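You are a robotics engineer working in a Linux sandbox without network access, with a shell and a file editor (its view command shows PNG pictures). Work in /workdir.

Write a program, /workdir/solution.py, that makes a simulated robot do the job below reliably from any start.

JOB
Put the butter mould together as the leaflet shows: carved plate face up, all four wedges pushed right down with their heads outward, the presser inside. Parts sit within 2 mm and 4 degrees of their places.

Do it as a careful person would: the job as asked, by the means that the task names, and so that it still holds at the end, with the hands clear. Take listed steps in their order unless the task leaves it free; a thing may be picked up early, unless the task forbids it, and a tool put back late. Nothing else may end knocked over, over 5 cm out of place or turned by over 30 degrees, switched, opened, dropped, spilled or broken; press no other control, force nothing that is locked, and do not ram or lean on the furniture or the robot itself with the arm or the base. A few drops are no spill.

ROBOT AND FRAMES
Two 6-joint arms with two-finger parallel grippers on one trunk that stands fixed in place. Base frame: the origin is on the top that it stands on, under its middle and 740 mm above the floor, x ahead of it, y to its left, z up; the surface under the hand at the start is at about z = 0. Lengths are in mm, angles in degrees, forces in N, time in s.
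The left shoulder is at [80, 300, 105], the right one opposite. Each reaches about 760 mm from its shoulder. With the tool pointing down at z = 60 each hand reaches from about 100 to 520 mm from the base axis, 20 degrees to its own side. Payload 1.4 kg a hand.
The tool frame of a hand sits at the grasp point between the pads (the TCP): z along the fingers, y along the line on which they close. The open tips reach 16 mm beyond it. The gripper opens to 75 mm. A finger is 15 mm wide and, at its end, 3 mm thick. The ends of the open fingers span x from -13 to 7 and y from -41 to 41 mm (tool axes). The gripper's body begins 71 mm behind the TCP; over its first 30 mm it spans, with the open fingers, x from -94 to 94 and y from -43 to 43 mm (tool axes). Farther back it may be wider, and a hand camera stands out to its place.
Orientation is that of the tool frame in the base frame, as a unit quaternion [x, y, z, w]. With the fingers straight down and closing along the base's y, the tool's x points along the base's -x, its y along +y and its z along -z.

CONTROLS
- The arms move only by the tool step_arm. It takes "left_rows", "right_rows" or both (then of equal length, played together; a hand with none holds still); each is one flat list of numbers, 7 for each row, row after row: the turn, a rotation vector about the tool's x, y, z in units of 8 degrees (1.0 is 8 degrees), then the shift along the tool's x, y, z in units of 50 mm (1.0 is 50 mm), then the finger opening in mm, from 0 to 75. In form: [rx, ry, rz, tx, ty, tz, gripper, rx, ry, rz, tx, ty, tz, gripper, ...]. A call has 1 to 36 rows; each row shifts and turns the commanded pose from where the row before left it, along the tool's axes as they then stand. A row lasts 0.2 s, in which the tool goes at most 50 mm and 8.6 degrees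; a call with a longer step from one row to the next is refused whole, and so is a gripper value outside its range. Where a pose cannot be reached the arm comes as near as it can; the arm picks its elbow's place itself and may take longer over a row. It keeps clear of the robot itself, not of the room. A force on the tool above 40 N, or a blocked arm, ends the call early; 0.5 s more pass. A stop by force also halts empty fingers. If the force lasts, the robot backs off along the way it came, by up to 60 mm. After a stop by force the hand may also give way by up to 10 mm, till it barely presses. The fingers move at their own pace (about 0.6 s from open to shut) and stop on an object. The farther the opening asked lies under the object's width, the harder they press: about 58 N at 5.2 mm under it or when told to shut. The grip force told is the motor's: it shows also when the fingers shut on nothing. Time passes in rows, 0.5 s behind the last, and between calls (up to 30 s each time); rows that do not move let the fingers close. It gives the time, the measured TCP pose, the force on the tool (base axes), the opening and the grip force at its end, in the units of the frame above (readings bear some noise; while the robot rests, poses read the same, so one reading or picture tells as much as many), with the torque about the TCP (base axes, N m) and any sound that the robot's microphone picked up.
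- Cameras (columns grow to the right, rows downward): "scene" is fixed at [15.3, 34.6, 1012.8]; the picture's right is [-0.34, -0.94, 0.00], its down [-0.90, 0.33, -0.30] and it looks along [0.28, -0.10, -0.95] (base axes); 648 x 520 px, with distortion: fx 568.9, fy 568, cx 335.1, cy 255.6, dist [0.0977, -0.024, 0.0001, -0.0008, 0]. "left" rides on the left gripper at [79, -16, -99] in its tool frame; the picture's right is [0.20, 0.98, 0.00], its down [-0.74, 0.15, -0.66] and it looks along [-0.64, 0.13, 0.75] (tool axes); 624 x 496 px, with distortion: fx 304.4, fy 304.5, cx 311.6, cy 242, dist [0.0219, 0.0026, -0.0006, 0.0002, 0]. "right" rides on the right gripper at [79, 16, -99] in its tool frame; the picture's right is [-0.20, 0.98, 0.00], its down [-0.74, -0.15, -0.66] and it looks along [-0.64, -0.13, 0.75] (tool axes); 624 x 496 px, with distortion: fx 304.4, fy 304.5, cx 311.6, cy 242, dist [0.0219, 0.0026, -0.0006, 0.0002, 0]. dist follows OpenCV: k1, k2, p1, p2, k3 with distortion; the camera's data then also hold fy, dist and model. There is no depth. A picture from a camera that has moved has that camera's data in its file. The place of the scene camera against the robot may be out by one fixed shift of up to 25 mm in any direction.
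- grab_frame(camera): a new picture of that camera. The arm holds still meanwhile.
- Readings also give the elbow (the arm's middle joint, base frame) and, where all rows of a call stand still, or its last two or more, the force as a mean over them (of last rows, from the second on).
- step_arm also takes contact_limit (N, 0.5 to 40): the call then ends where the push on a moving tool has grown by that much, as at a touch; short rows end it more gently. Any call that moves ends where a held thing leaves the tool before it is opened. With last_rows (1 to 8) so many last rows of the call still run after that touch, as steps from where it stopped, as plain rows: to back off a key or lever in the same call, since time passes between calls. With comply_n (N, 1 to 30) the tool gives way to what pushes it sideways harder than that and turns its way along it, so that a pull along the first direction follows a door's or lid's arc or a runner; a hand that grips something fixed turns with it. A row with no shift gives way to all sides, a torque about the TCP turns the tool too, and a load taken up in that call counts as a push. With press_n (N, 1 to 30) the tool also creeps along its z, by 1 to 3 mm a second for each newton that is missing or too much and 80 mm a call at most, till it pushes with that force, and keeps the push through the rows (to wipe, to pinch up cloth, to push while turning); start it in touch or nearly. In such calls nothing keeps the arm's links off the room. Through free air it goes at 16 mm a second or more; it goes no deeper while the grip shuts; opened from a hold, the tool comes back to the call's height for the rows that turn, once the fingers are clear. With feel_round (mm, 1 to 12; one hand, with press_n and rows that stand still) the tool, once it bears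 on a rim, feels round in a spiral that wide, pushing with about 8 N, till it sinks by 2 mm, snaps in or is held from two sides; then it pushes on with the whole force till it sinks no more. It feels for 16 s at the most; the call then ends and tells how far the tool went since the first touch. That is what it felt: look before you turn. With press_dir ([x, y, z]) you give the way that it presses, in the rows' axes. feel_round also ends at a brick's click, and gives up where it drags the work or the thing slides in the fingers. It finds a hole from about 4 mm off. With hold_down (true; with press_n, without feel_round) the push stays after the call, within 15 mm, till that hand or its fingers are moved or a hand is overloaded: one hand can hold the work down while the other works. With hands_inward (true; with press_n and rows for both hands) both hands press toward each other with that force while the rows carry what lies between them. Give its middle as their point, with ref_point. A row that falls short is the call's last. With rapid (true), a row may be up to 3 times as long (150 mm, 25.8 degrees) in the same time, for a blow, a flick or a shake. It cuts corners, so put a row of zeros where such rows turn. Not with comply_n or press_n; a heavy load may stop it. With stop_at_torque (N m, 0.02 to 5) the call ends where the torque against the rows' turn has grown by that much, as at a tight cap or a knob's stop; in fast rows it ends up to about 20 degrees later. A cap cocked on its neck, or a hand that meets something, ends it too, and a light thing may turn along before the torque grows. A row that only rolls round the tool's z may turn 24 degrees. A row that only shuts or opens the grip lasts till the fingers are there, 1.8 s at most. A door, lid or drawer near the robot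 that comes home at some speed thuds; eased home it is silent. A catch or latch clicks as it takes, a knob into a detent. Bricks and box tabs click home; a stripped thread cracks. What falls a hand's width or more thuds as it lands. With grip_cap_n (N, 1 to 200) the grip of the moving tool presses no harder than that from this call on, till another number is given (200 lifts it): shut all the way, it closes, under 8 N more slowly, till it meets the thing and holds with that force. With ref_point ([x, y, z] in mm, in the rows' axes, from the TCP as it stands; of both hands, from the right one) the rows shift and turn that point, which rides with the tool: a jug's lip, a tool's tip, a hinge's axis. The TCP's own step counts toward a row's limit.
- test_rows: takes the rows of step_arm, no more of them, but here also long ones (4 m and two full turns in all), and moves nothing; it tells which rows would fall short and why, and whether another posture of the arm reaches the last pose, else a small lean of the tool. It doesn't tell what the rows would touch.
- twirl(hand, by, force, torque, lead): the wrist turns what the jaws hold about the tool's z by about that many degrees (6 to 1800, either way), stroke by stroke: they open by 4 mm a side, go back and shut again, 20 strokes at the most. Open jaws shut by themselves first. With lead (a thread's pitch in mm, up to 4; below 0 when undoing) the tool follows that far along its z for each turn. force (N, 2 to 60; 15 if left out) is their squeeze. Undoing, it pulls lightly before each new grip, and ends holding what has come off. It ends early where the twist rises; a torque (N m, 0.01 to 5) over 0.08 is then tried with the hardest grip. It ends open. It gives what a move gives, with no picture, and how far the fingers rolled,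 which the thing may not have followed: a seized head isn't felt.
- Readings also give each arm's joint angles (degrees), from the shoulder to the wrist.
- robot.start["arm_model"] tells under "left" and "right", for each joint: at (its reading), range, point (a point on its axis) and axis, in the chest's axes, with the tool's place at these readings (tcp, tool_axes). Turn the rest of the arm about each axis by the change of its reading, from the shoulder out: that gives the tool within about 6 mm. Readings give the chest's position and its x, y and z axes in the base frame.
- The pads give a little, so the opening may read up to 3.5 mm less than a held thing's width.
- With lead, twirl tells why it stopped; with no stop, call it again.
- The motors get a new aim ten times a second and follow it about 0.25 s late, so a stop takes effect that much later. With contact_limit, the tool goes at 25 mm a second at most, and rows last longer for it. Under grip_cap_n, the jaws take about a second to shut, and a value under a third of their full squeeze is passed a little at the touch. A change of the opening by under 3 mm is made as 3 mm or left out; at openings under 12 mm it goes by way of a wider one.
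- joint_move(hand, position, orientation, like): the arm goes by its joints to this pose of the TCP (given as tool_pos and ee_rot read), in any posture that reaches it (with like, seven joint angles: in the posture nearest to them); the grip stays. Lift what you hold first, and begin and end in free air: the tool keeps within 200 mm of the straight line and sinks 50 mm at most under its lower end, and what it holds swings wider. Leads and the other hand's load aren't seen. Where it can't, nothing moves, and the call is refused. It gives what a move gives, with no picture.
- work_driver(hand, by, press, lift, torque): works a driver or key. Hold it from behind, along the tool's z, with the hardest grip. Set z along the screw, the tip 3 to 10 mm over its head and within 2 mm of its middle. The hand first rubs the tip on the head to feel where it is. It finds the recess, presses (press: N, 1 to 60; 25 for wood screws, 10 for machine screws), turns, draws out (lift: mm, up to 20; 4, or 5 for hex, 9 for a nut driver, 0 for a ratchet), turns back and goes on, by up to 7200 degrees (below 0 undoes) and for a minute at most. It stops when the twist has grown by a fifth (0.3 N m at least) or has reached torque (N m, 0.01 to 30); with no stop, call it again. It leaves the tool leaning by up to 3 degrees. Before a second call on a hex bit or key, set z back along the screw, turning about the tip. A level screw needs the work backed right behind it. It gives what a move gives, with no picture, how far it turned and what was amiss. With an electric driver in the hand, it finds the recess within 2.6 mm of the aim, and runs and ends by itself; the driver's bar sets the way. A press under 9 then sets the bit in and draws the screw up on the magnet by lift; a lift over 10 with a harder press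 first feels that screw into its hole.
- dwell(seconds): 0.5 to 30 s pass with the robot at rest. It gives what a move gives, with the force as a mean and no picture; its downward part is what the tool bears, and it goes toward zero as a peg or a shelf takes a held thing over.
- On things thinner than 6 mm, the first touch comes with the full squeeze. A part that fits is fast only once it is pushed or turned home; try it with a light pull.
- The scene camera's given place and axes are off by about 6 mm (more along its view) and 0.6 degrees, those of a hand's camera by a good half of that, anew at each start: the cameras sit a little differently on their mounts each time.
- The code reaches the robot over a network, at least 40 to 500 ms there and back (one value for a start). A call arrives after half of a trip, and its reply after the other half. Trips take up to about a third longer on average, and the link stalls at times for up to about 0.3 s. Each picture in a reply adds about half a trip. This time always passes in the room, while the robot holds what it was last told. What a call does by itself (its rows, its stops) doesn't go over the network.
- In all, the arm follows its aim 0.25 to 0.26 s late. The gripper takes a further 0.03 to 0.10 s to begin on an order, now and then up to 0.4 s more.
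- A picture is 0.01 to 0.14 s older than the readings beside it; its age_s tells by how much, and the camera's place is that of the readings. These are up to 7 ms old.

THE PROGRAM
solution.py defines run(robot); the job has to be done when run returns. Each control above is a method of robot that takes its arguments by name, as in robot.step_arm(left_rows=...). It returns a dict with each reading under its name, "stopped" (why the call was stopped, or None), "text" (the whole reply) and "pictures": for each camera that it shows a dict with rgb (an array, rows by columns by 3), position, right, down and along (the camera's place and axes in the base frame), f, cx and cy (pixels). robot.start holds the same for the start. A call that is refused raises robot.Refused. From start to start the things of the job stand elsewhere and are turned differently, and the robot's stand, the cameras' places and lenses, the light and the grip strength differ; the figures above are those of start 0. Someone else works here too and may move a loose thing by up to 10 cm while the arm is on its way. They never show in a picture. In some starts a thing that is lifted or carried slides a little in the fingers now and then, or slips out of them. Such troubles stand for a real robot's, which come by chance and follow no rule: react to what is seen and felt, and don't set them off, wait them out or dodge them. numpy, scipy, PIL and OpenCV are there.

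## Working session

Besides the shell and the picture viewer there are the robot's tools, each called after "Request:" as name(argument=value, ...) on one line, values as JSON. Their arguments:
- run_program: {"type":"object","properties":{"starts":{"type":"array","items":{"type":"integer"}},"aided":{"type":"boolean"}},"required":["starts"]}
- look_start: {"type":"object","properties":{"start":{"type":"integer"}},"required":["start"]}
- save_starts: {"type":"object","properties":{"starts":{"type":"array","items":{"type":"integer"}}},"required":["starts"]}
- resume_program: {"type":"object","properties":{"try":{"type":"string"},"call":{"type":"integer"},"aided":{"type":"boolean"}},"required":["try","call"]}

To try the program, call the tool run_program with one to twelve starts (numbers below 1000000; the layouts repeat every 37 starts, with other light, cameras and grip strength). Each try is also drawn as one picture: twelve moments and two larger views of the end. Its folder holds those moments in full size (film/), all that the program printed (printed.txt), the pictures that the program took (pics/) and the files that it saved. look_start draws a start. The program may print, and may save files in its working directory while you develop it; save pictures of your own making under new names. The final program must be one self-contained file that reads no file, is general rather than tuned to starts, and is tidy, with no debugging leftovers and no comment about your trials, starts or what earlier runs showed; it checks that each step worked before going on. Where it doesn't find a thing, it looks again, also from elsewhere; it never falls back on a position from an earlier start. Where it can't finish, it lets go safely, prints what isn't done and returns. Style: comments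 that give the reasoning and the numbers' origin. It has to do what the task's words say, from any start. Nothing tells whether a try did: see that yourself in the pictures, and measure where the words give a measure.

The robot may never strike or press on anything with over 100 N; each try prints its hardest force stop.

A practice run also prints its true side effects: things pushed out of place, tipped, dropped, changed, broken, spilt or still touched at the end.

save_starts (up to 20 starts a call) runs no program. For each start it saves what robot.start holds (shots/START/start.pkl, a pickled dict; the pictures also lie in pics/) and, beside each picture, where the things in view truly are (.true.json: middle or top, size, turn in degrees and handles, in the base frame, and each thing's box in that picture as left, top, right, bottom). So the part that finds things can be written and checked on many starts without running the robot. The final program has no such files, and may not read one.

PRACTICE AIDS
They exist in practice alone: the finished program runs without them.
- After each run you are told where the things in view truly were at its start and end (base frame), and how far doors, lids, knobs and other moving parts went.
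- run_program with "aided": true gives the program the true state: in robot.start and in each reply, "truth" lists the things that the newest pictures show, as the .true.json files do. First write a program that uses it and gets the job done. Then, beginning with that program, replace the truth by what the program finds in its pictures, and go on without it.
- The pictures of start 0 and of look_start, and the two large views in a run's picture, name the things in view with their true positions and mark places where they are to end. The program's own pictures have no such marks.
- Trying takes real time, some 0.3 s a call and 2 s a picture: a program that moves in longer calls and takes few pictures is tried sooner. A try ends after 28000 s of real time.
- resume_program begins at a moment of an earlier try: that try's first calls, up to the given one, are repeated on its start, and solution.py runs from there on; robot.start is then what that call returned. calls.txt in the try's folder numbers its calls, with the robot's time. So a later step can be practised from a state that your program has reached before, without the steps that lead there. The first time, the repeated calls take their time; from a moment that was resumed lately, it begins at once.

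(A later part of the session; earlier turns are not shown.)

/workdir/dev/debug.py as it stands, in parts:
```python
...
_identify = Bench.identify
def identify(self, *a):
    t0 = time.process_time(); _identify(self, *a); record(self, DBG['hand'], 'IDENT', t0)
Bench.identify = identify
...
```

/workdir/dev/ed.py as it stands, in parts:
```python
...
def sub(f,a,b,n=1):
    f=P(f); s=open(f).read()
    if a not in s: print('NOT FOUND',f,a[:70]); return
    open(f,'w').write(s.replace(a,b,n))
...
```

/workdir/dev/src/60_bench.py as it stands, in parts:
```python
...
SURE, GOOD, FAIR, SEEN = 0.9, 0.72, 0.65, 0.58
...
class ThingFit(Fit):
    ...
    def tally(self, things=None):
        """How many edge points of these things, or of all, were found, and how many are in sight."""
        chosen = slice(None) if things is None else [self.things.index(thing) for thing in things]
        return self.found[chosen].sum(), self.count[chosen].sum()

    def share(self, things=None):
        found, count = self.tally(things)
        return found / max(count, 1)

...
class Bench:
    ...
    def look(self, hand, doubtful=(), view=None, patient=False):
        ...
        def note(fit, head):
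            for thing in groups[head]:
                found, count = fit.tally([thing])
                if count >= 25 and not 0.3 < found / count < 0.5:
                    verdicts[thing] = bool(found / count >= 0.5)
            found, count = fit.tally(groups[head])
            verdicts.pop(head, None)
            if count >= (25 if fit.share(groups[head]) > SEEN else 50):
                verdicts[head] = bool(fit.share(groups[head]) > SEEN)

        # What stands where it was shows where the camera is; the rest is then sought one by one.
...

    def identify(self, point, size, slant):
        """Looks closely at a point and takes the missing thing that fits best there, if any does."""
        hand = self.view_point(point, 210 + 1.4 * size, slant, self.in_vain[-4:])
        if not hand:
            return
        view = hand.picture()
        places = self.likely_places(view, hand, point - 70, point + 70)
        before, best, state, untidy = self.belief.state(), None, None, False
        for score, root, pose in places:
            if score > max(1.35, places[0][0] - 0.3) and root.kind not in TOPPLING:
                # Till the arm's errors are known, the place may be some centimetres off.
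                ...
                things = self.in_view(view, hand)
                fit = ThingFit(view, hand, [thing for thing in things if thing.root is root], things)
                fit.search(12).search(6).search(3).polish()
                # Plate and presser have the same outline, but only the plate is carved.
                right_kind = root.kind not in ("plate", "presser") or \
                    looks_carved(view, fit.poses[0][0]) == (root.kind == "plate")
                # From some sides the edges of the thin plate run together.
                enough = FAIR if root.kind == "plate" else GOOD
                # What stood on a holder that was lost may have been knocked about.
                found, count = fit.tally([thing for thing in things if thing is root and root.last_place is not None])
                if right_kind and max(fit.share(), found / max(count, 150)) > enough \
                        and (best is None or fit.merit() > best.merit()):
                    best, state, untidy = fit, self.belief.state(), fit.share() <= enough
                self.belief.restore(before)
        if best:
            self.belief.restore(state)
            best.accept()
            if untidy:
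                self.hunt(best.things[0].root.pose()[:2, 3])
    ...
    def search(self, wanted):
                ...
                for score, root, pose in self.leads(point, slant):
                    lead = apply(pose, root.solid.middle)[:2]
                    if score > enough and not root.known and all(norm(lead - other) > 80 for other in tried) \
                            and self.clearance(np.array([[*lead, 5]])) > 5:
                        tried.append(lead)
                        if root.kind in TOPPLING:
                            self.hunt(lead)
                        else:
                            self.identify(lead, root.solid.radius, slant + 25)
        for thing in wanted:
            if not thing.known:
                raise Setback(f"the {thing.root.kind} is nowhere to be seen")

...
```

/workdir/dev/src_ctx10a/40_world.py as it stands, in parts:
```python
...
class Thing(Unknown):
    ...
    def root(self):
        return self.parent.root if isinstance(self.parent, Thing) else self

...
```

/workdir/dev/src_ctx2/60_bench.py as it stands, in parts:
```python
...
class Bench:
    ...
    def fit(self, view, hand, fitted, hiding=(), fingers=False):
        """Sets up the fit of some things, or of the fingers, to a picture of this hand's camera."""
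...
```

View /workdir/v/m.jpg

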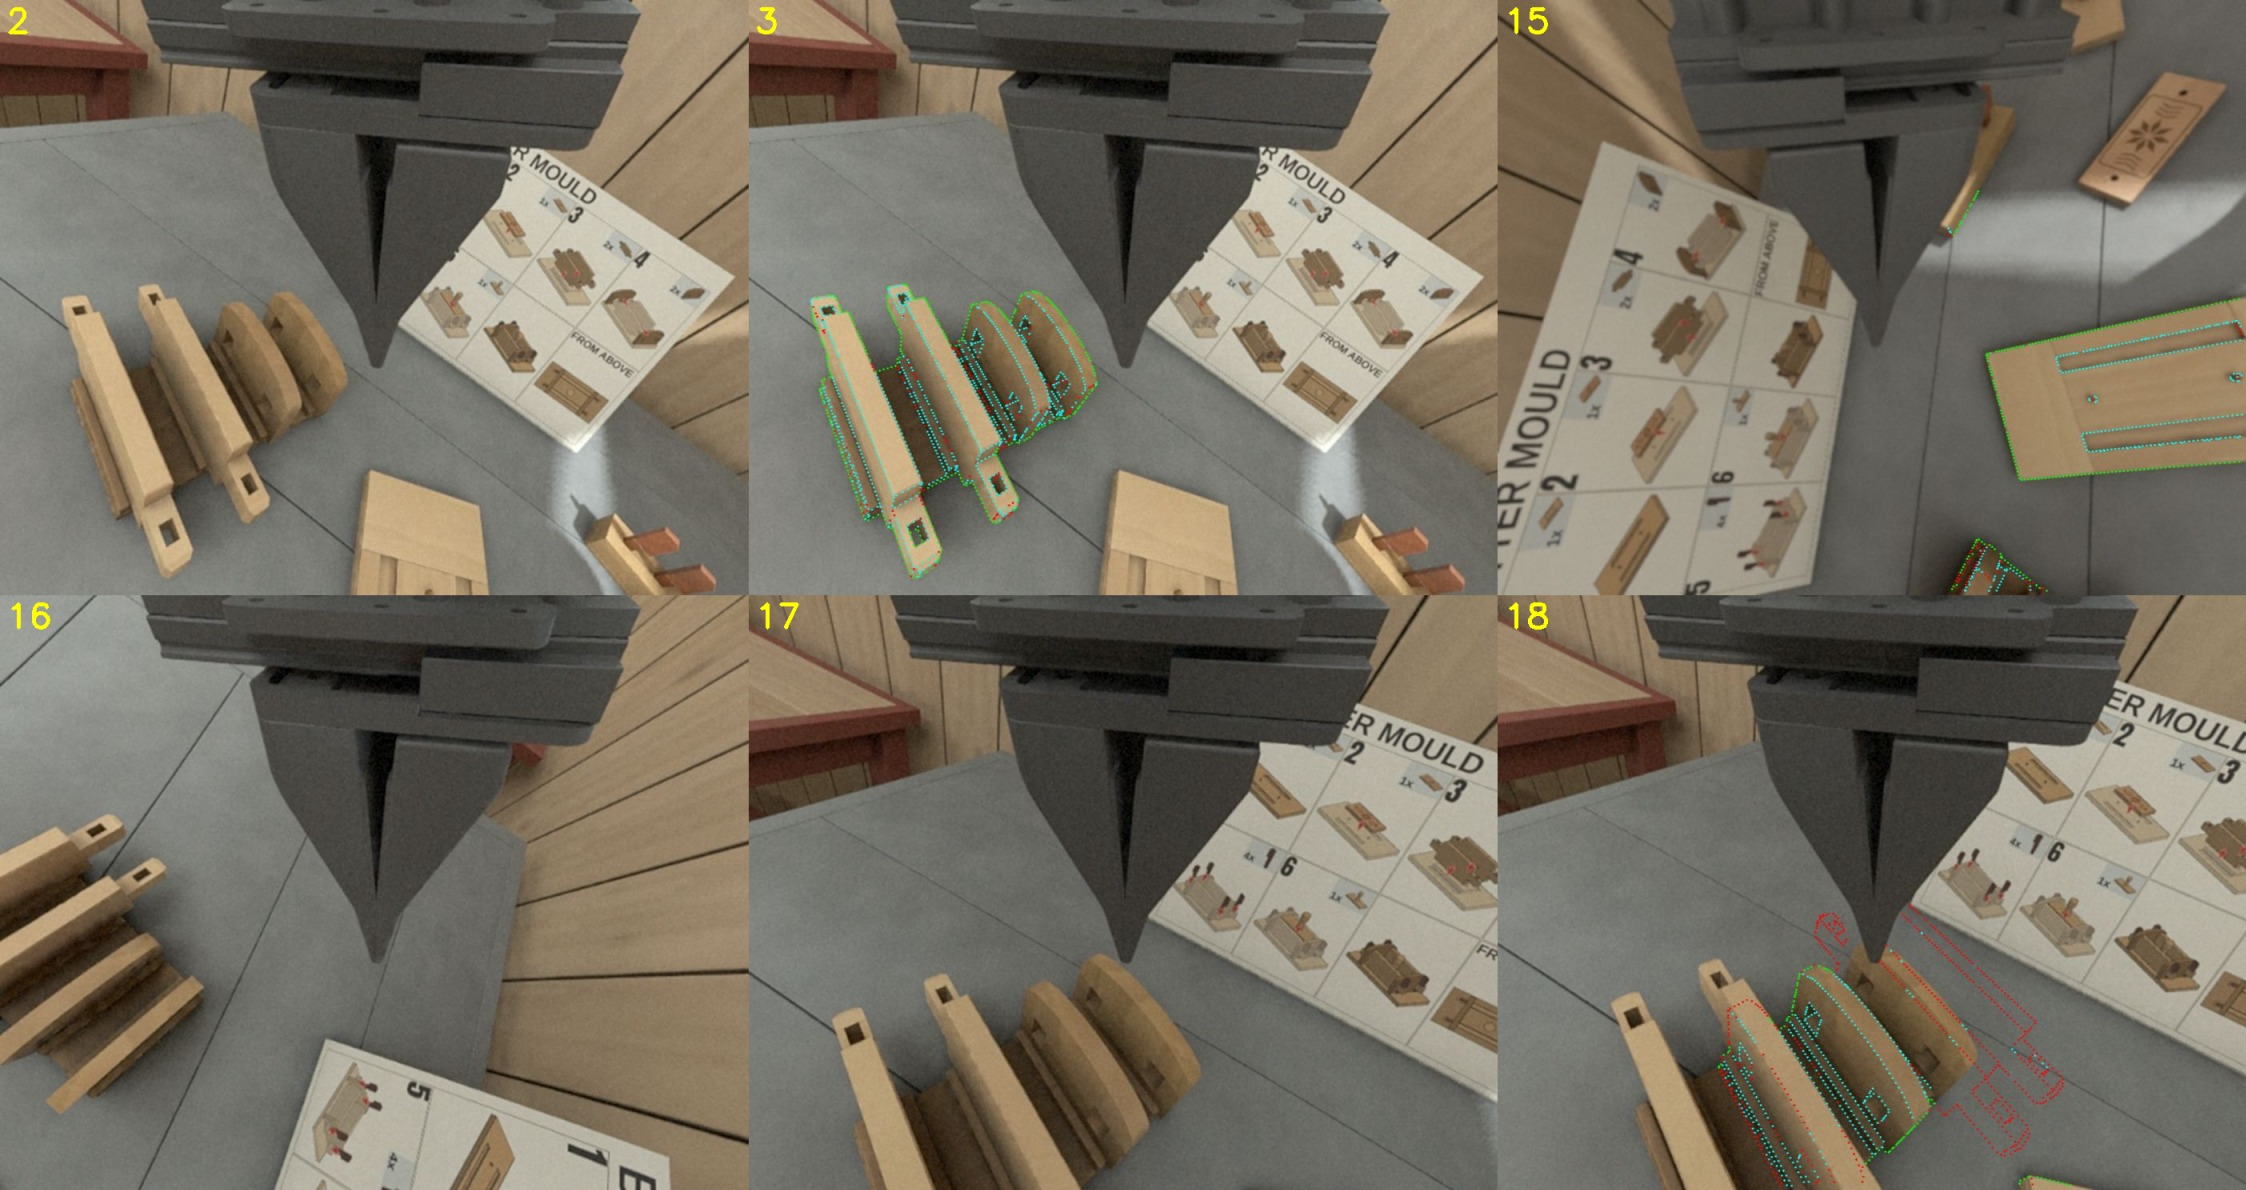

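```bash
cd /workdir; cat dev/ed.py; cat dev/src/40_world.py dev/src/70_plan.py
```

```text
def P(f): return f if f.startswith('/') else '/workdir/dev/'+f if f.startswith('src/') or f=='debug.py' else '/workdir/dev/src/'+f
def sub(f,a,b,n=1):
    f=P(f); s=open(f).read()
    if a not in s: print('NOT FOUND',f,a[:70]); return
    open(f,'w').write(s.replace(a,b,n))
def between(f,a,b,new):
    f=P(f); s=open(f).read()
    if a not in s or (b and b not in s[s.index(a):]): print('NOT FOUND',f,a[:60],'...',b); open('/tmp/unapplied.txt','a').write(new); return
    i=s.index(a); j=s.index(b,i) if b else len(s); open(f,'w').write(s[:i]+new+s[j:])

# ---------------------------------------------------------------------------
# What is known: the arms' errors and the things' places, in one Kalman filter
# ---------------------------------------------------------------------------


class Setback(Exception):
    """A step did not work; it may be tried again."""


class Unknown:
    """Six numbers that pictures correct. This one is a pose, corrected in its own frame."""

    def moved(self, value, delta):
        return value @ pose_of(delta)


class Offsets(Unknown):
    def moved(self, value, delta):
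        return value + delta


class Thing(Unknown):
    """A thing with its pose in its parent's frame: the table (None), another thing or a hand."""

    def __init__(self, kind, values):
        self.kind, self.solid, self.values = kind, SHAPES[kind], values
        self.parent, self.seat, self.grip = None, None, None
        self.last_place = None   # where to look first when it has gone
        self.taken_from = None   # where it stood when it was first taken
        self.home = None         # the holder in which it last stood, and its pose there

    @property
    def root(self):
        return self.parent.root if isinstance(self.parent, Thing) else self

    @property
    def known(self):
        return self.root in self.values

    @property
    def held(self):
        return isinstance(self.parent, Hand)

    @property
    def fallen(self):
        return self.pose()[2, 2] < 0.95   # leaning by more than the 18 degrees that a slot allows

    def moved(self, value, delta):
        # A held thing shifts and turns about the pads, and a loose one on the table.
        if self.held:
            return pose_of(delta) @ value
        if self.parent is None:
            return shift(*value[:3, 3]) @ pose_of(delta) @ shift(*-value[:3, 3]) @ value
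        return value @ pose_of(delta)

    def pose(self, values=None):
        values = values or self.values
        if self not in values:
            raise Setback(f"the {self.kind} is not where it was")
        return values[self] if self.parent is None else self.parent.pose(values) @ values[self]

    def forget(self):
        self.last_place = self.pose()[:2, 3]
        self.parent = self.seat = None
        del self.values[self]


class Belief:
    """The values of all unknowns, and their joint covariance."""

    def __init__(self):
        self.values, self.slots, self.covariance = {}, {}, np.zeros((0, 0))

    def enrol(self, key):
        self.slots[key] = len(self.covariance) + np.arange(6)
        self.covariance = np.pad(self.covariance, (0, 6))
        return key

    def declare(self, key, value, spread):
        """Starts afresh with this value, give or take spread."""
        self.values[key] = value
        self.fade(key, 0.0, spread)

    def fade(self, key, keep, spread):
        """Keeps that share of the unknown's error and adds new doubt to it."""
        slot = self.slots[key]
        self.covariance[slot] *= keep
        self.covariance[:, slot] *= keep
        self.covariance[slot, slot] += np.square(spread)

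    def loosen(self, key, spread):
        self.fade(key, 1.0, spread)

    def whiten(self, keys):
        """A matrix that turns independent unit errors in these keys into errors of all unknowns."""
        slots = np.concatenate([self.slots[key] for key in keys])
        variances, axes = np.linalg.eigh(self.covariance[np.ix_(slots, slots)])
        counts = variances > 1e-4
        return self.covariance[:, slots] @ (axes[:, counts] / np.sqrt(variances[counts]))

    def tried(self, keys, delta):
        return {**self.values, **{key: key.moved(self.values[key], delta[self.slots[key]]) for key in keys}}

    def absorb(self, gain, x, information):
        self.values.update(self.tried(list(self.values), gain @ x))
        self.covariance -= gain @ (np.eye(len(x)) - np.linalg.inv(information)) @ gain.T

    def state(self):
        return dict(self.values), self.covariance.copy()

    def restore(self, state):
        self.values.clear()
        self.values.update(state[0])
        self.covariance = state[1].copy()

# ---------------------------------------------------------------------------
# Planning: which hand takes which part, how, and to which seat
# ---------------------------------------------------------------------------


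class Grip:
    """The tool's pose in a part's frame. Leaning about the closing line is what extends an arm's reach.

    A part that stands on its edge may be tipped by the closing fingers; reach is where they close.
    """

    def __init__(self, pose, width, opening, cost=0.0, tipped=0):
        self.pose, self.width, self.opening, self.cost = pose, width, opening, cost
        self.reach = type(self)(rx(tipped) @ pose, width, opening + 10) if tipped else self


class Pinch(Grip):
    """A makeshift grip on a part that has fallen or stands far off; the other hand then takes it over."""


def from_above(point, yaws, width, opening, toward_camera=0.0, penalty=0.0, tips=(0,)):
    return [Grip(shift(*point) @ rz(yaw) @ shift(-toward_camera) @ ry(lean) @ DOWN, width, opening,
                 (lean / 20) ** 2 + penalty + abs(tipped) / 2, tipped)
            for yaw in yaws for lean in range(-65, 41, 5) for tipped in tips]


GRIPS = {
    # Off its middle, the plate can be taken from right in front of an arm's foot.
    "plate": [grip for x in (0, -40, 40) for grip in from_above((x, 0, TIP + 1.5), (0, 180), 56, 75, 0, abs(x) / 8)],
    # Held 15 mm off its middle, a side shows its near tenon to the camera.
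    "side": from_above((0, 0, 60), (0, 180), 15, 32, 15, tips=(0, -6, 6)),
    "end": from_above((0, 0, 66), (0, 180), 14, 30, 5, tips=(0, -6, 6)),
    "wedge": from_above((10, 0, 70), (0, 180), 7, 25) + from_above((9.8, 0, 70), (90, 270), 20, 33, penalty=1),
    "presser": from_above((0, 0, 74), range(0, 360, 15), 28, 55),
    # A leaning hand clears the wedges only near the block's end.
    "block": from_above((0, 0, 24), (0, 180), 44, 66) + from_above((0, 0, 24), (0, 180), 44, 66, 45, 1),
}


def pinches(points, closing, width, opening, penalty=0.0, tips=(0,), angles=range(5, 360, 10)):
    """Grips from all round that close on these points along the y axis of the turn closing; deep ones are firmer."""
    return [Pinch(shift(*point) @ closing @ rz(half) @ ry(angle) @ shift(z=depth - TIP), width, opening,
                  penalty + 6 / (2 + depth), tipped)
            for point, half, angle, depth, tipped in itertools.product(points, (0, 180), angles, (0, 2, 5, 10), tips)]


# The penalties grow with the leverage that the part's weight has on the pads.
LENGTHWISE, THROUGH, UPRIGHT = rz(90), np.eye(4), rx(90)
PICKS = {
    "plate": pinches([(s * 45, 0, 5.5) for s in BOTH], THROUGH, 56, 75)
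    + pinches([(s * 63, 0, 5.5) for s in BOTH], UPRIGHT, 11, 28),
    "side": pinches([(s * 40, 0, 35) for s in BOTH], UPRIGHT, 70, 75, 3)
    + pinches([(s * 81, 0, 35.2) for s in BOTH], UPRIGHT, 24, 40, 5)
    + pinches([(x, 0, z) for x in (-60, 0, 60) for z in (7, 63)], THROUGH, 15, 27, 2),
    # The mortises take the fingertips.
    "end": pinches([(0, 0, 30)], LENGTHWISE, 56.8, 67)
    + pinches([(s * 52.3, 0, 30) for s in BOTH], LENGTHWISE, 15.4, 26, 3)
    + pinches([(x, 0, z) for x in (-53, 0, 53) for z in (7, 69 - x * x / 250)], THROUGH, 14, 26, 2)
    # Tipped toward its arm, and leaning till the camera is 3 mm over the top, a hand reaches 20 mm farther.
    + pinches([(s * 53, 0, 59) for s in BOTH], THROUGH, 14, 38, 4, (-12, 12), (-113, 113)),
    # The shaft tapers by 6.8 degrees.
    "wedge": pinches([(5.2, 0, 26)], ry(3.4) @ LENGTHWISE, 10.4, 24) + pinches([(5.2, 0, 26)], THROUGH, 7, 22)
    + pinches([(9.8, 0, 56)], LENGTHWISE, 19.6, 33) + pinches([(9.8, 0, 56)], THROUGH, 7, 22),
    "presser": pinches([(s * 45, 0, 7) for s in BOTH], THROUGH, 56, 75)
    + pinches([(s * 62, 0, 7) for s in BOTH], UPRIGHT, 14, 30),
    "block": [],
}


def fingertips_on(point):
    """Poses in which the shut fingers' lowest edge touches a point."""
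    edge = FINGER_POINTS * (1, 0, 1)
    pushes = from_above(point, (0, 90, 180, 270), 0, 0)
    for push in pushes:
        points = apply(push.pose, edge)
        push.pose = shift(*point - points[points[:, 2] < points[:, 2].min() + 0.5].mean(0)) @ push.pose
    return pushes


PUSHES = fingertips_on((8, 0, 74))
# How far a part must rise, without turning, to come free of where it stands.
LIFT = {"plate": 15, "side": 18, "end": 18, "wedge": 30, "presser": 15, "block": 15}


class Seat:
    """A place for a part, on a holder or on the table (None).

    poses: one, or two where the part fits either way round. From there, hover is
    the shift at which it is free of all else, and gate the shift just short of the
    first touch. rim is the height of the last edge that it must get past, and last
    the height at which it is let go.
    """

    def __init__(self, kind, holder, poses, hover, gate, rim=0.0, last=0.0):
        self.kind, self.holder, self.poses, self.rim, self.last = kind, holder, poses, rim, last
        self.hover, self.gate = np.array(hover, float), np.array(gate, float)

    def frame(self):
        return self.holder.pose() if self.holder else np.eye(4)

    def way_in(self, pose):
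        return [self.frame() @ shift(*step) @ pose for step in (self.hover, self.gate, (0, 0, self.last))]


def mould_seats(board):
    """The leaflet's steps in order, each with its seats."""
    def either_way(x, y, z, yaw=0):
        return [shift(x, y, z) @ rz(yaw + half) for half in (0, 180)]

    # The wedge's head comes to rest on the tenon, and its back against the end. It is
    # let go 15 mm early, because leaning fingers would meet the end's top.
    wedge_z = GROOVE_FLOOR + TENON_TOP - 37.8
    return [
        [Seat("plate", board, either_way(0, 0, BOARD_TOP), (0, 0, 18), (0, 0, 12), 5)],
        [Seat("side", board, either_way(0, y * SIDE_Y, GROOVE_FLOOR), (0, 4 * y, 22), (0, 0, 9), 5) for y in BOTH],
        [Seat("end", board, either_way(x * 77, 0, BOARD_TOP, 90), (x * 50, 0, 10), (x * 45, 0, 2)) for x in BOTH],
        [Seat("wedge", board, [shift(x * 85, y * SIDE_Y, wedge_z) @ rz(90 - 90 * x)], (x * 6, 0, 46), (x, 0, 42),
              37.8, 15) for x in BOTH for y in BOTH],
        [Seat("presser", board, either_way(0, 0, PLATE_TOP), (0, 0, 73), (0, 0, 69), 54)]]


def table_seat(thing, pose):
    return Seat(thing.kind, None, [pose], (0, 0, 25), (0, 0, 8))


class Plan:
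    """A hand's grip on a part, and the seat and pose to take it to; without a seat it is only picked up."""

    def __init__(self, cost, hand, part, grip, seat=None, pose=None):
        self.cost, self.hand, self.part, self.grip, self.seat, self.pose = cost, hand, part, grip, seat, pose

    def tool(self, step):
        """Where the tool must be for the held part to be at its seat, moved by step in the holder's axes."""
        return self.seat.frame() @ step @ self.pose @ inv(self.part.values[self.part])

    def miss(self):
        """The part's shift and turn from its seat, in the holder's axes."""
        pose = inv(self.seat.frame()) @ self.part.pose()
        return np.r_[pose[:3, 3] - self.pose[:3, 3], vector_of(pose @ inv(self.pose))[3:]]

    def begun(self):
        """Whether the part is between its seat's gate and the seat. Out of a shallow seat it is better lifted."""
        miss, gate = self.miss(), self.seat.gate
        along = np.clip(miss[:3] @ gate / (gate @ gate), 0, 0.92)
        return norm(gate) > 20 and norm(miss[:3] - along * gate) < 5 and norm(miss[3:]) < 10

    def done(self):
        """Whether the part is in its seat, as far as pictures tell; they show heights less well."""
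        miss, seat, corners = self.miss(), self.seat, self.part.solid.corners
        rise = (apply(inv(seat.frame()) @ self.part.pose(), corners) - apply(self.pose, corners))[:, 2].max()
        return norm(miss[:2]) < 2 + seat.last / 5 and rise < 3 + seat.rim / 10 + seat.last and norm(miss[3:]) < 4


def grips_for(part):
    if part.held:
        return [Grip(inv(part.values[part]), part.grip.width, min(part.grip.width + 14, 75))]
    return GRIPS[part.kind]


def strain(bench, part, poses, grips=None):
    """A cost for each hand and grip with the part at all these poses: high near a joint's limit."""
    grips = grips or grips_for(part)
    tools = np.array(poses)[..., None, :, :] @ np.array([grip.pose for grip in grips])
    rooms = np.stack([hand.joints(tools)[1] for hand in bench.hands], -2).min(0)
    least = 0.5 if part.held or isinstance(grips[0], Pinch) else 3
    return np.where(rooms > least, 12 / np.maximum(rooms, least), np.inf)


def access(bench, part, poses, ignore=(), grips=None):
    """The strain, but infinite where the open hand would touch something on the last of its way."""
    costs, grips = strain(bench, part, poses, grips), grips or grips_for(part)
    slack = 2 if part.held else 0   # a part that is held already must go where it can
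    # For a pinch, a narrow gap or one finger nearly under the other will do as a last resort.
    awkward = 30 if isinstance(grips[0], Pinch) else np.inf
    for h, g in zip(*np.nonzero(np.isfinite(costs))):
        tools, points = np.array(poses) @ grips[g].pose, bench.hands[h].points(grips[g].opening)
        points = np.vstack([apply(tool, points) for tool in tools]
                           + [apply(tools[-1], points) + height * way_off(tools[-1]) for height in (8, 18, 30)])
        tilt = abs(tools[-1][2, 1])
        if tilt > 0.96 or points[:, 2].min() < 0.5 - slack or trespasses(bench.hands[h], points) \
                or (gap := bench.clearance(points, ignore, 3.0) + slack) < 1:
            costs[h, g] = np.inf
        elif tilt > 0.85 or gap < 2:
            costs[h, g] += awkward
    return costs


def taking(bench, part, grips=None):
    if part.root.held:
        return np.array([[0.0 if hand is part.parent else np.inf] for hand in bench.hands])
    here, grips = part.pose(), grips or GRIPS[part.kind]
    reaches = [grip.reach for grip in grips]
    lifted = strain(bench, part, [shift(z=LIFT[part.kind]) @ here], reaches)
    # A grip that has missed is not soon tried again in the same way.
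    bodies = np.array([apply(here @ grip.pose, BODY.middle) for grip in grips])
    misses = sum(np.linalg.norm(bodies - body, axis=1) < 50 for body in bench.missed)
    return np.maximum(access(bench, part, [here], (), reaches), lifted) + [grip.cost for grip in grips] + 8 * misses


def placing(bench, part, seat, grips=None):
    return np.array([access(bench, part, seat.way_in(pose), bench.group(part), grips) for pose in seat.poses])


def cheapest(bench, part, seat, costs):
    p, h, g = np.unravel_index(costs.argmin(), costs.shape)
    return Plan(costs[p, h, g], bench.hands[h], part, grips_for(part)[g], seat, seat.poses[p])


def free_spots(bench, thing, rest):
    """Poses on the table, between the arms and short of the leaflet, with room for the thing."""
    points = np.vstack([apply(rest @ inv(thing.pose()) @ member.pose(), member.solid.points[::4])
                        for member in bench.group(thing)])
    # A part that has fallen needs room for a hand all round it.
    fallen = [other.pose()[:2, 3] for other in bench.obstacles([thing]) if other.fallen]
    spots = [shift(x, y) @ rz(yaw) for x in range(190, 400, 40) for y in range(-400, 401, 40)
             if all(norm(place - (x, y)) > 200 for place in fallen) for yaw in range(0, 360, 15)]

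    def fits(there):
        return there[:, 0].max() < AHEAD - 40 and np.abs(there[:, 1]).max() < bench.aside - 60 \
            and bench.off_leaflet(there) and bench.clearance(there, bench.group(thing), 30) > 25

    return np.array([spot @ rest for spot in spots if fits(apply(spot, points))]).reshape(-1, 4, 4)


def detour(bench, mover, part, seats, rest=np.eye(4)):
    """A move to a spot on the table from which the part can reach the seats, or None.

    The mover is the part itself, or the block in which it stands.
    """
    spots, take = free_spots(bench, mover, rest), taking(bench, mover)
    costs = (strain(bench, mover, [spots, shift(z=25) @ spots]) + take).min((1, 2), initial=np.inf)
    spots, costs = spots[np.isfinite(costs)], costs[np.isfinite(costs)]
    costs += np.linalg.norm(spots[:, :2, 3] - mover.pose()[:2, 3], axis=1) / 200
    if seats and len(spots):
        # What comes next is judged as if the hand had let go.
        before, parent = bench.belief.state(), mover.parent
        there = spots @ inv(mover.pose()) @ part.pose()
        bench.put(mover, None, shift(z=-500), 0)
        again = strain(bench, part, [there, shift(z=LIFT[part.kind]) @ there])
        again += [grip.cost for grip in GRIPS[part.kind]]
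        onward = np.array([(again + placing(bench, part, seat).min(0)).min((1, 2)) for seat in seats])
        mover.parent = parent
        bench.belief.restore(before)
        # Serving one seat matters most; failing that, a spot where the next grip is easy helps.
        costs += np.minimum(onward.min(0), 50 + again.min((1, 2))) + np.minimum(onward, 25).sum(0) * (mover is not part)
    for spot in spots[np.argsort(costs)[:40]]:
        seat = table_seat(mover, spot)
        plan = cheapest(bench, mover, seat, take + placing(bench, mover, seat))
        if np.isfinite(plan.cost):
            return plan
    return None


def putting_down(bench, part, seats=()):
    """A move that puts a held part on the table: as it would rest there, or else as it hangs under the hand."""
    hanging = shift(z=-apply(DOWN, bench.moving_points(part.parent))[:, 2].min()) @ DOWN @ bench.values[part]
    for rest in [rest @ rz(half) for half in (0, 180) for rest in RESTS[part.kind]] + [hanging]:
        if plan := detour(bench, part, part, seats, rest):
            return plan
    raise Setback(f"the {part.kind} can't be put down")


def direct_plan(bench, parts, seats):
    """The easiest move to a seat. Like parts go to whichever seats leave the easiest moves for all of them."""
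    takes = [taking(bench, part) for part in parts]
    places = [placing(bench, parts[0], seat) for seat in seats]
    plans = [[cheapest(bench, part, seat, take + place) for seat, place in zip(seats, places)]
             for part, take in zip(parts, takes)]
    choices = [[row[k] for row, k in zip(plans, order)]
               for order in itertools.permutations(range(len(seats)), len(parts))]
    plan = min(min(choices, key=lambda choice: sum(min(plan.cost, 50) for plan in choice)), key=lambda plan: plan.cost)
    return plan if np.isfinite(plan.cost) else None


# ---------------------------------------------------------------------------
# Planning for a part that has to change hands
# ---------------------------------------------------------------------------

STAND_OFF = 60.0   # how far back along its fingers a hand waits


class Handover:
    """The part's pose in the air between the arms, and the grip with which the other hand takes it there."""

    def __init__(self, cost, hand, part, grip, pose):
        self.cost, self.hand, self.part, self.grip, self.pose = cost, hand, part, grip, pose


def meeting_poses(part, safe):
    """Poses turned every way, midway between the arms and over the safe height."""
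    random = np.random.default_rng(0)
    poses = np.tile(np.eye(4), (40000, 1, 1))
    poses[:, :3, :3] = Rotation.from_quat(random.standard_normal((len(poses), 4))).as_matrix()
    poses[:, :3, 3] = random.uniform((240, -70, 160), (400, 70, 340), (len(poses), 3))
    poses = poses @ shift(*-part.solid.middle)
    return poses[(poses[:, 2, :3] @ part.solid.corners.T).min(1) + poses[:, 2, 3] > safe]


def way_to_meeting(hand, tool):
    """The joints' path from the folded arm, turned straight ahead, to where a hand waits short of a pose."""
    return np.linspace(PARKED * [0, 1, 1, 1, 1, 1], hand.joints(tool @ shift(z=-STAND_OFF))[0], 40)


def apart(points, others):
    return cKDTree(points).query(others, distance_upper_bound=50)[0].min()


def handover(bench, giver, part, held, wishes):
    """The best way to pass a part, held with that grip, to the other hand; wishes are (cost, grip) for that hand."""
    taker, safe = bench.other(giver), bench.safe_height()
    # Margins shrink once the part is held, so that what was planned stays possible with the grip as it came out.
    margin = 0.5 if part.held else 1.0

    def rooms(hand, tools):
        """How far the joints stay from their limits, where the wrist is on its own side and over the work."""
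        wrists = tools[:, :3, 3] - 200 * tools[:, :3, 2]
        return np.minimum(hand.joints(tools)[1], hand.joints(tools @ shift(z=-STAND_OFF))[1]) \
            * (SIGN[hand.side] * wrists[:, 1] > 60 + 10 * margin) * (wrists[:, 2] > safe + 50)

    def swept(hand, grip):
        return np.vstack([apply(grip.pose @ shift(z=-back), hand.points(grip.opening)) for back in (0, 15, 35, 60)])

    def arrives(hand, grip, pose, others):
        path = way_to_meeting(hand, pose @ grip.pose)[::3]
        points = np.vstack([apply(hand.pose(q=q), hand.points(grip.opening)) for q in path])
        return points[:, 2].min() > safe and bench.in_free_air(hand, points) \
            and apart(apply(pose, others), points) > 25 * margin

    poses, options = meeting_poses(part, safe), []
    room = rooms(giver, poses @ held.pose)
    poses, room = poses[room > 8 * margin], room[room > 8 * margin]
    for cost, grip in sorted(wishes, key=lambda wish: wish[0]):
        if options and cost > min(option.cost for option in options):
            break
        if apart(swept(giver, held), swept(taker, grip)) < 10 * margin:
            continue
        both = np.minimum(room, rooms(taker, poses @ grip.pose))
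        for k in np.argsort(-both)[:int(8 / margin ** 2)]:
            if both[k] > 8 * margin and all(
                    arrives(hand, one, poses[k], np.vstack([part.solid.points, swept(bench.other(hand), other)]))
                    for hand, one, other in ((giver, held, grip), (taker, grip, held))):
                options.append(Handover(cost + 40 / both[k], taker, part, grip, poses[k]))
                break
    return min(options, key=lambda option: option.cost, default=None)


def wishes_for(bench, part, seats):
    """For each hand, (cost, grip) for the grips in which it would be of use to get a part."""
    grips = [grip for grip in GRIPS[part.kind] if grip.reach is grip]
    costs = np.min([placing(bench, part, seat, grips).min(0) for seat in seats], 0)
    if part.kind == "wedge":
        # A wedge can't be stood on the table; it may have to change hands twice.
        spare = [(40, grip) for grip in PICKS["wedge"] if grip.cost < 1 and grip.width < 15 and grip.pose[2, 3] < 35]
    else:
        spare, costs = [], np.minimum(costs, 25)
    return {hand: [(cost + grip.cost, grip) for cost, grip in zip(row, grips) if np.isfinite(cost)] + spare
            for hand, row in zip(bench.hands, costs)}


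def picking(bench, part, seats):
    """The best way to pick a part up, if possible such that the other hand can take it over; or None."""
    if not PICKS[part.kind]:
        return None
    grips, wishes = PICKS[part.kind], wishes_for(bench, part, seats)
    costs, plans = taking(bench, part, grips), []
    for h, g in zip(*np.unravel_index(np.argsort(costs, None)[:60], costs.shape)):
        hand = bench.hands[h]
        if not np.isfinite(costs[h, g]) or len(plans) > 7:
            break
        if not any(plan.hand is hand and norm(plan.grip.pose - grips[g].pose) < 8 for plan in plans):
            onward = handover(bench, hand, part, grips[g], wishes[bench.other(hand)])
            plans.append(Plan(costs[h, g] + (onward.cost if onward else 100), hand, part, grips[g]))
    return min(plans, key=lambda plan: plan.cost, default=None)


def plan_for(bench, parts, seats):
    """A move for one of these like parts: to a seat, to a better spot, into a hand or into the other; or None."""
    part, plan = parts[0], None
    if not (part.held and isinstance(part.grip, Pinch)):
        mover = bench.block if part.parent is bench.block and not part.fallen else part
        plan = direct_plan(bench, parts, seats) or (mover.kind != "wedge" and detour(bench, mover, part, seats))
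    if not plan and part.held:
        wishes = wishes_for(bench, part, seats)[bench.other(part.parent)]
        return handover(bench, part.parent, part, grips_for(part)[0], wishes) or putting_down(bench, part, seats)
    return plan or picking(bench, part, seats)


def clearing(bench, part):
    """A move that takes the nearest neighbour out of the way of the hand that wants a part, or None."""
    points = apply(part.pose(), part.solid.points)
    gaps = {thing: apart(points, apply(thing.pose(), thing.solid.points)) for thing in bench.obstacles([part])
            if thing.kind not in ("board", "rack", "wedge") and thing.parent is not bench.board}
    moves = (detour(bench, thing, thing, []) for thing in sorted(gaps, key=gaps.get) if gaps[thing] < 50)
    return next(filter(None, moves), None)


def part_way_in(bench, parts, seats):
    """A plan to take hold of one of these parts that is in one of these seats, or part way in; or None."""
    for part, seat in itertools.product(parts, seats):
        for pose in seat.poses:
            if part.parent is bench.board and Plan(0, None, part, None, seat, pose).begun():
                costs = taking(bench, part) + access(bench, part, [seat.frame() @ pose], [part])
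                h, g = np.unravel_index(costs.argmin(), costs.shape)
                if np.isfinite(costs[h, g]):
                    return Plan(costs[h, g], bench.hands[h], part, GRIPS[part.kind][g], seat, pose)
    return None


def next_plan(bench, parts, seats):
    """The next move of a step: a held part first, then one that is part way in, then one that has fallen."""
    held = [part for part in parts if part.held]
    if not held and (plan := part_way_in(bench, parts, seats)):
        return plan
    groups = [[part] for part in parts if part.fallen] + [[part for part in parts if not part.fallen]]
    moves = itertools.chain((plan_for(bench, group, seats) for group in ([held] if held else groups) if group),
                            (clearing(bench, part) for part in parts if not held))
    if plan := next(filter(None, moves), None):
        return plan
    raise Setback(f"no hand can move the {parts[0].kind}")
```

```bash
cd /workdir; cat > /tmp/e.py <<'EOF'
import sys; sys.path.insert(0,'dev')
from ed import *
sub('60_bench.py','''            if count >= (25 if fit.share(groups[head]) > SEEN else 50):
                verdicts[head] = bool(fit.share(groups[head]) > SEEN)
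''','''            # A loose thing is not given up for a near miss on a few edges, as at the picture's rim.
            grace = 15 if head.parent is None and head not in doubtful else 0
            if count >= 25 and found > SEEN * count or count >= 50 and found < SEEN * count - grace:
                verdicts[head] = bool(found > SEEN * count)
''')
sub('60_bench.py','''    def identify(self, point, size, slant):
        """Looks closely at a point and takes the missing thing that fits best there, if any does."""
''','''    def identify(self, point, size, slant, lenient):
        """Looks closely at a point and takes the missing thing that fits best there, if any does.

        If lenient, a holder may be known by its own edges, since what stood on it may have been knocked about.
        """
''')
sub('60_bench.py','''                # What stood on a holder that was lost may have been knocked about.
                found, count = fit.tally([thing for thing in things if thing is root and root.last_place is not None])
''','''                found, count = fit.tally([thing for thing in things if thing is root and lenient])
''')
sub('60_bench.py','''                            self.identify(lead, root.solid.radius, slant + 25)
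''','''                            self.identify(lead, root.solid.radius, slant + 25, sought is wanted is not self.things)
''')
EOF
python3 /tmp/e.py; grep -n "sought is wanted" dev/src/60_bench.py; cat dev/ride.py dev/blind.py dev/seen.py
```

```text
387:                            self.identify(lead, root.solid.radius, slant + 25, sought is wanted is not self.things)

# ===== experiment: the first side is left riding on the end of its groove, unnoticed; on odd starts till an end is on =====
RIDE = dict(n=0, plan=None)
_lower_in, _release, _inspect2 = lower_in, release, Job.inspect
def lower_in(bench, plan):
    if 'rng' not in RIDE:
        RIDE['rng'] = rng = np.random.default_rng(int(bench.robot.start['left_tool_pos'][0]*10))
        RIDE.update(which=int(rng.integers(2))+1, s=int(rng.choice([-1,1])), blind=BLIND)
    RIDE['n'] += plan.part.kind == 'side'
    if plan.part.kind == 'side' and RIDE['n'] == RIDE['which']:
        s, c = RIDE['s'], shift(*plan.pose[:3,3]); tip = c @ ry(-2*s) @ inv(c)
        plan.hand.move(plan.tool(shift(3*s,0,9) @ tip), settle=True)
        plan.hand.move(plan.tool(shift(3*s,0,0) @ tip), speed=CREEP, shaking=True)
        RIDE['plan'] = plan; print('RIDE', now(), s, plan.miss()); return
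    _lower_in(bench, plan)
def release(bench, plan):
    _release(bench, plan)
    if plan is RIDE['plan']:
        print('RIDE noticed by the first look:', plan.part.seat is None)
        bench.put(plan.part, bench.board, plan.pose, PLAY); plan.part.seat = plan.seat
def inspect(self):
    if RIDE.get('blind') and sys._getframe(1).f_code.co_name == 'advance' and self.plan.part.kind == 'side': return
    RIDE['blind'] = False
    _inspect2(self)
Job.inspect = inspect

BLIND = True

BLIND = False
```

```bash
cd /workdir; cat > /tmp/e.py <<'EOF'
import sys; sys.path.insert(0,'dev')
from ed import *
sub('60_bench.py','''slant + 25, sought is wanted is not self.things)''','''slant + 25, lenient=slant > 0)''')
sub('60_bench.py','''        If lenient, a holder may be known by its own edges, since what stood on it may have been knocked about.
''','''        If lenient, a lost holder is known by its own edges, since what stood on it may have been knocked about.
''')
sub('60_bench.py','''                found, count = fit.tally([thing for thing in things if thing is root and lenient])
''','''                alone = lenient and root.last_place is not None
                found, count = fit.tally([thing for thing in things if thing is root and alone])
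''')
sub('debug.py','''def identify(self, *a):
    t0 = time.process_time(); _identify(self, *a);''','''def identify(self, *a, **k):
    t0 = time.process_time(); _identify(self, *a, **k);''')
EOF
python3 /tmp/e.py; python3 dev/build.py debug ride blind; grep -n "BLIND" solution.py | head
```

```text
2582:        RIDE.update(which=int(rng.integers(2))+1, s=int(rng.choice([-1,1])), blind=BLIND)
2601:BLIND = True
```

Request:
run_program(starts=[2016,2022,2007,2031], aided=true)

```text
start 2016: the program ran to its end; ended at 874 s after 441 calls; force stops 0; side effects: none; picture: runs/035_start2016/film.png
truly, at the start (base frame, mm): mould board middle [254.0, -39.0, 12.0], turned 20.0 degrees; carved plate middle [266.0, -297.0, 6.0], turned -121.0 degrees; mould side middle [257.0, 250.0, 43.0], turned -113.0 degrees; arched mould end middle [353.0, 210.0, 46.0], turned -23.0 degrees; wedge middle [469.0, -227.0, 43.0], turned -112.0 degrees; wedge middle [455.0, -262.0, 43.0], turned -112.0 degrees; mould side middle [305.0, 230.0, 43.0], turned -113.0 degrees; arched mould end middle [400.0, 189.0, 46.0], turned -23.0 degrees; wedge middle [441.0, -298.0, 43.0], turned -112.0 degrees; wedge middle [426.0, -333.0, 43.0], turned -112.0 degrees; butter presser middle [330.0, -498.0, 42.0], turned -81.0 degrees; wedge block middle [449.0, -277.0, 15.0], turned -112.0 degrees; drying rack middle [329.0, 220.0, 10.0], turned -23.0 degrees; butter mould leaflet middle [673.0, 27.0, 133.0], turned -89.0 degrees
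truly, at the end (base frame, mm): mould board middle [254.0, -39.0, 12.0], turned 20.0 degrees; mould side middle [241.0, -5.0, 46.0], turned 20.0 degrees; arched mould end middle [327.0, -13.0, 54.0], turned -160.0 degrees; wedge middle [152.0, -38.0, 57.0], turned -160.0 degrees; wedge middle [177.0, -106.0, 57.0], turned -160.0 degrees; mould side middle [266.0, -74.0, 46.0], turned -160.0 degrees; arched mould end middle [181.0, -66.0, 54.0], turned -160.0 degrees; wedge middle [355.0, -42.0, 57.0], turned 20.0 degrees; wedge middle [330.0, 28.0, 57.0], turned 20.0 degrees; butter presser middle [253.0, -39.0, 69.0], turned 21.0 degrees; drying rack middle [332.0, 218.0, 10.0], turned -24.0 degrees; wedge block middle [452.0, -279.0, 15.0], turned -112.0 degrees
.15  0.6   3.27  0.17 -1.88 -0.07] / RIDE noticed by the first look: True / INSPECTED c440 t866 [ 0.59 -0.07 27.06] / END c441 t874 real 820

start 2022: the program ran to its end; ended at 790 s after 419 calls; force stops 0; side effects: none; picture: runs/035_start2022/film.png
truly, at the start (base frame, mm): mould board middle [310.0, -30.0, 12.0], turned 34.0 degrees; carved plate middle [242.0, -280.0, 6.0], turned -119.0 degrees; mould side middle [350.0, 247.0, 43.0], turned -65.0 degrees; arched mould end middle [444.0, 292.0, 46.0], turned 25.0 degrees; wedge middle [428.0, -215.0, 43.0], turned -89.0 degrees; wedge middle [428.0, -253.0, 43.0], turned -89.0 degrees; mould side middle [397.0, 269.0, 43.0], turned -65.0 degrees; arched mould end middle [491.0, 314.0, 46.0], turned 25.0 degrees; wedge middle [428.0, -291.0, 43.0], turned -89.0 degrees; wedge middle [429.0, -329.0, 43.0], turned -89.0 degrees; butter presser middle [267.0, -467.0, 42.0], turned -18.0 degrees; wedge block middle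 [428.0, -268.0, 15.0], turned -89.0 degrees; drying rack middle [421.0, 281.0, 10.0], turned 25.0 degrees; butter mould leaflet middle [627.0, -121.0, 133.0], turned -94.0 degrees
truly, at the end (base frame, mm): mould board middle [310.0, -30.0, 12.0], turned 34.0 degrees; carved plate middle [310.0, -30.0, 22.0], turned -145.0 degrees; mould side middle [330.0, -60.0, 46.0], turned -146.0 degrees; arched mould end middle [245.0, -74.0, 54.0], turned 34.0 degrees; wedge middle [210.0, -53.0, 57.0], turned -146.0 degrees; wedge middle [252.0, -114.0, 57.0], turned -146.0 degrees; mould side middle [289.0, 0.0, 46.0], turned -146.0 degrees; arched mould end middle [374.0, 13.0, 54.0], turned 34.0 degrees; wedge middle [408.0, -7.0, 57.0], turned 34.0 degrees; wedge middle [367.0, 54.0, 57.0], turned 35.0 degrees; butter presser middle [310.0, -29.0, 69.0], turned 35.0 degrees; drying rack middle [421.0, 280.0, 10.0], turned 25.0 degrees; wedge block middle [429.0, -268.0, 15.0], turned -90.0 degrees
9.95 -462.15    0.  ] / SETBACK c359 t674 the presser is not where it was / INSPECTED c418 t782 [-0.43 -0.4  27.14] / END c419 t790 real 771

start 2007: the program ran to its end; ended at 786 s after 405 calls; force stops 0; side effects: none; picture: runs/035_start2007/film.png
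truly, at the start (base frame, mm): mould board middle [294.0, 143.0, 12.0], turned 26.0 degrees; carved plate middle [193.0, -85.0, 6.0], turned 152.0 degrees; mould side middle [236.0, 419.0, 43.0], turned -90.0 degrees; arched mould end middle [340.0, 419.0, 46.0], turned 0.0 degrees; wedge middle [417.0, -45.0, 43.0], turned -68.0 degrees; wedge middle [431.0, -80.0, 43.0], turned -68.0 degrees; mould side middle [288.0, 419.0, 43.0], turned -90.0 degrees; arched mould end middle [392.0, 419.0, 46.0], turned 0.0 degrees; wedge middle [445.0, -115.0, 43.0], turned -68.0 degrees; wedge middle [459.0, -150.0, 43.0], turned -68.0 degrees; butter presser middle [307.0, -282.0, 42.0], turned 155.0 degrees; drying rack middle [314.0, 419.0, 10.0], turned 0.0 degrees; wedge block middle [437.0, -94.0, 15.0], turned -68.0 degrees
truly, at the end (base frame, mm): mould board middle [294.0, 143.0, 12.0], turned 26.0 degrees; mould side middle [310.0, 110.0, 46.0], turned -154.0 degrees; arched mould end middle [224.0, 108.0, 54.0], turned -154.0 degrees; wedge middle [362.0, 218.0, 57.0], turned 26.0 degrees; wedge middle [192.0, 134.0, 57.0], turned -154.0 degrees; mould side middle [277.0, 176.0, 46.0], turned -154.0 degrees; arched mould end middle [363.0, 177.0, 54.0], turned -154.0 degrees; wedge middle [224.0, 67.0, 57.0], turned -154.0 degrees; wedge middle [395.0, 152.0, 57.0], turned 26.0 degrees; butter presser middle [294.0, 143.0, 69.0], turned -153.0 degrees; drying rack middle [313.0, 419.0, 10.0], turned 0.0 degrees
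83 -0.82  2.16  0.05  2.05  0.11] / RIDE noticed by the first look: False / INSPECTED c404 t780 [ 0.64 -0.08 27.17] / END c405 t786 real 741

start 2031: the program ran to its end; ended at 817 s after 410 calls; force stops 0; side effects: none; picture: runs/035_start2031/film.png
truly, at the start (base frame, mm): mould board middle [290.0, -20.0, 12.0], turned -31.0 degrees; carved plate middle [187.0, -263.0, 6.0], turned -124.0 degrees; mould side middle [295.0, 248.0, 43.0], turned -111.0 degrees; arched mould end middle [392.0, 212.0, 46.0], turned -21.0 degrees; wedge middle [375.0, -256.0, 43.0], turned -79.0 degrees; wedge middle [382.0, -293.0, 43.0], turned -79.0 degrees; mould side middle [343.0, 230.0, 43.0], turned -111.0 degrees; arched mould end middle [441.0, 194.0, 46.0], turned -21.0 degrees; wedge middle [389.0, -331.0, 43.0], turned -79.0 degrees; wedge middle [396.0, -368.0, 43.0], turned -79.0 degrees; butter presser middle [279.0, -527.0, 42.0], turned -31.0 degrees; wedge block middle [385.0, -309.0, 15.0], turned -79.0 degrees; drying rack middle [368.0, 221.0, 10.0], turned -21.0 degrees; butter mould leaflet middle [581.0, -134.0, 133.0], turned -84.0 degrees
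truly, at the end (base frame, mm): mould board middle [290.0, -20.0, 12.0], turned -31.0 degrees; mould side middle [271.0, -51.0, 46.0], turned 149.0 degrees; arched mould end middle [356.0, -60.0, 54.0], turned -31.0 degrees; wedge middle [190.0, -2.0, 57.0], turned 149.0 degrees; wedge middle [352.0, -101.0, 57.0], turned -32.0 degrees; mould side middle [309.0, 11.0, 46.0], turned 149.0 degrees; arched mould end middle [224.0, 20.0, 54.0], turned 149.0 degrees; wedge middle [228.0, 61.0, 57.0], turned 148.0 degrees; wedge middle [390.0, -39.0, 57.0], turned -31.0 degrees; butter presser middle [290.0, -20.0, 69.0], turned -32.0 degrees; wedge block middle [384.0, -309.0, 15.0], turned -80.0 degrees; drying rack middle [367.0, 221.0, 10.0], turned -21.0 degrees
7.83 -532.24    0.  ] / SETBACK c357 t704 the presser is not where it was / INSPECTED c409 t812 [-0.5  -0.   27.14] / END c410 t817 real 793
```

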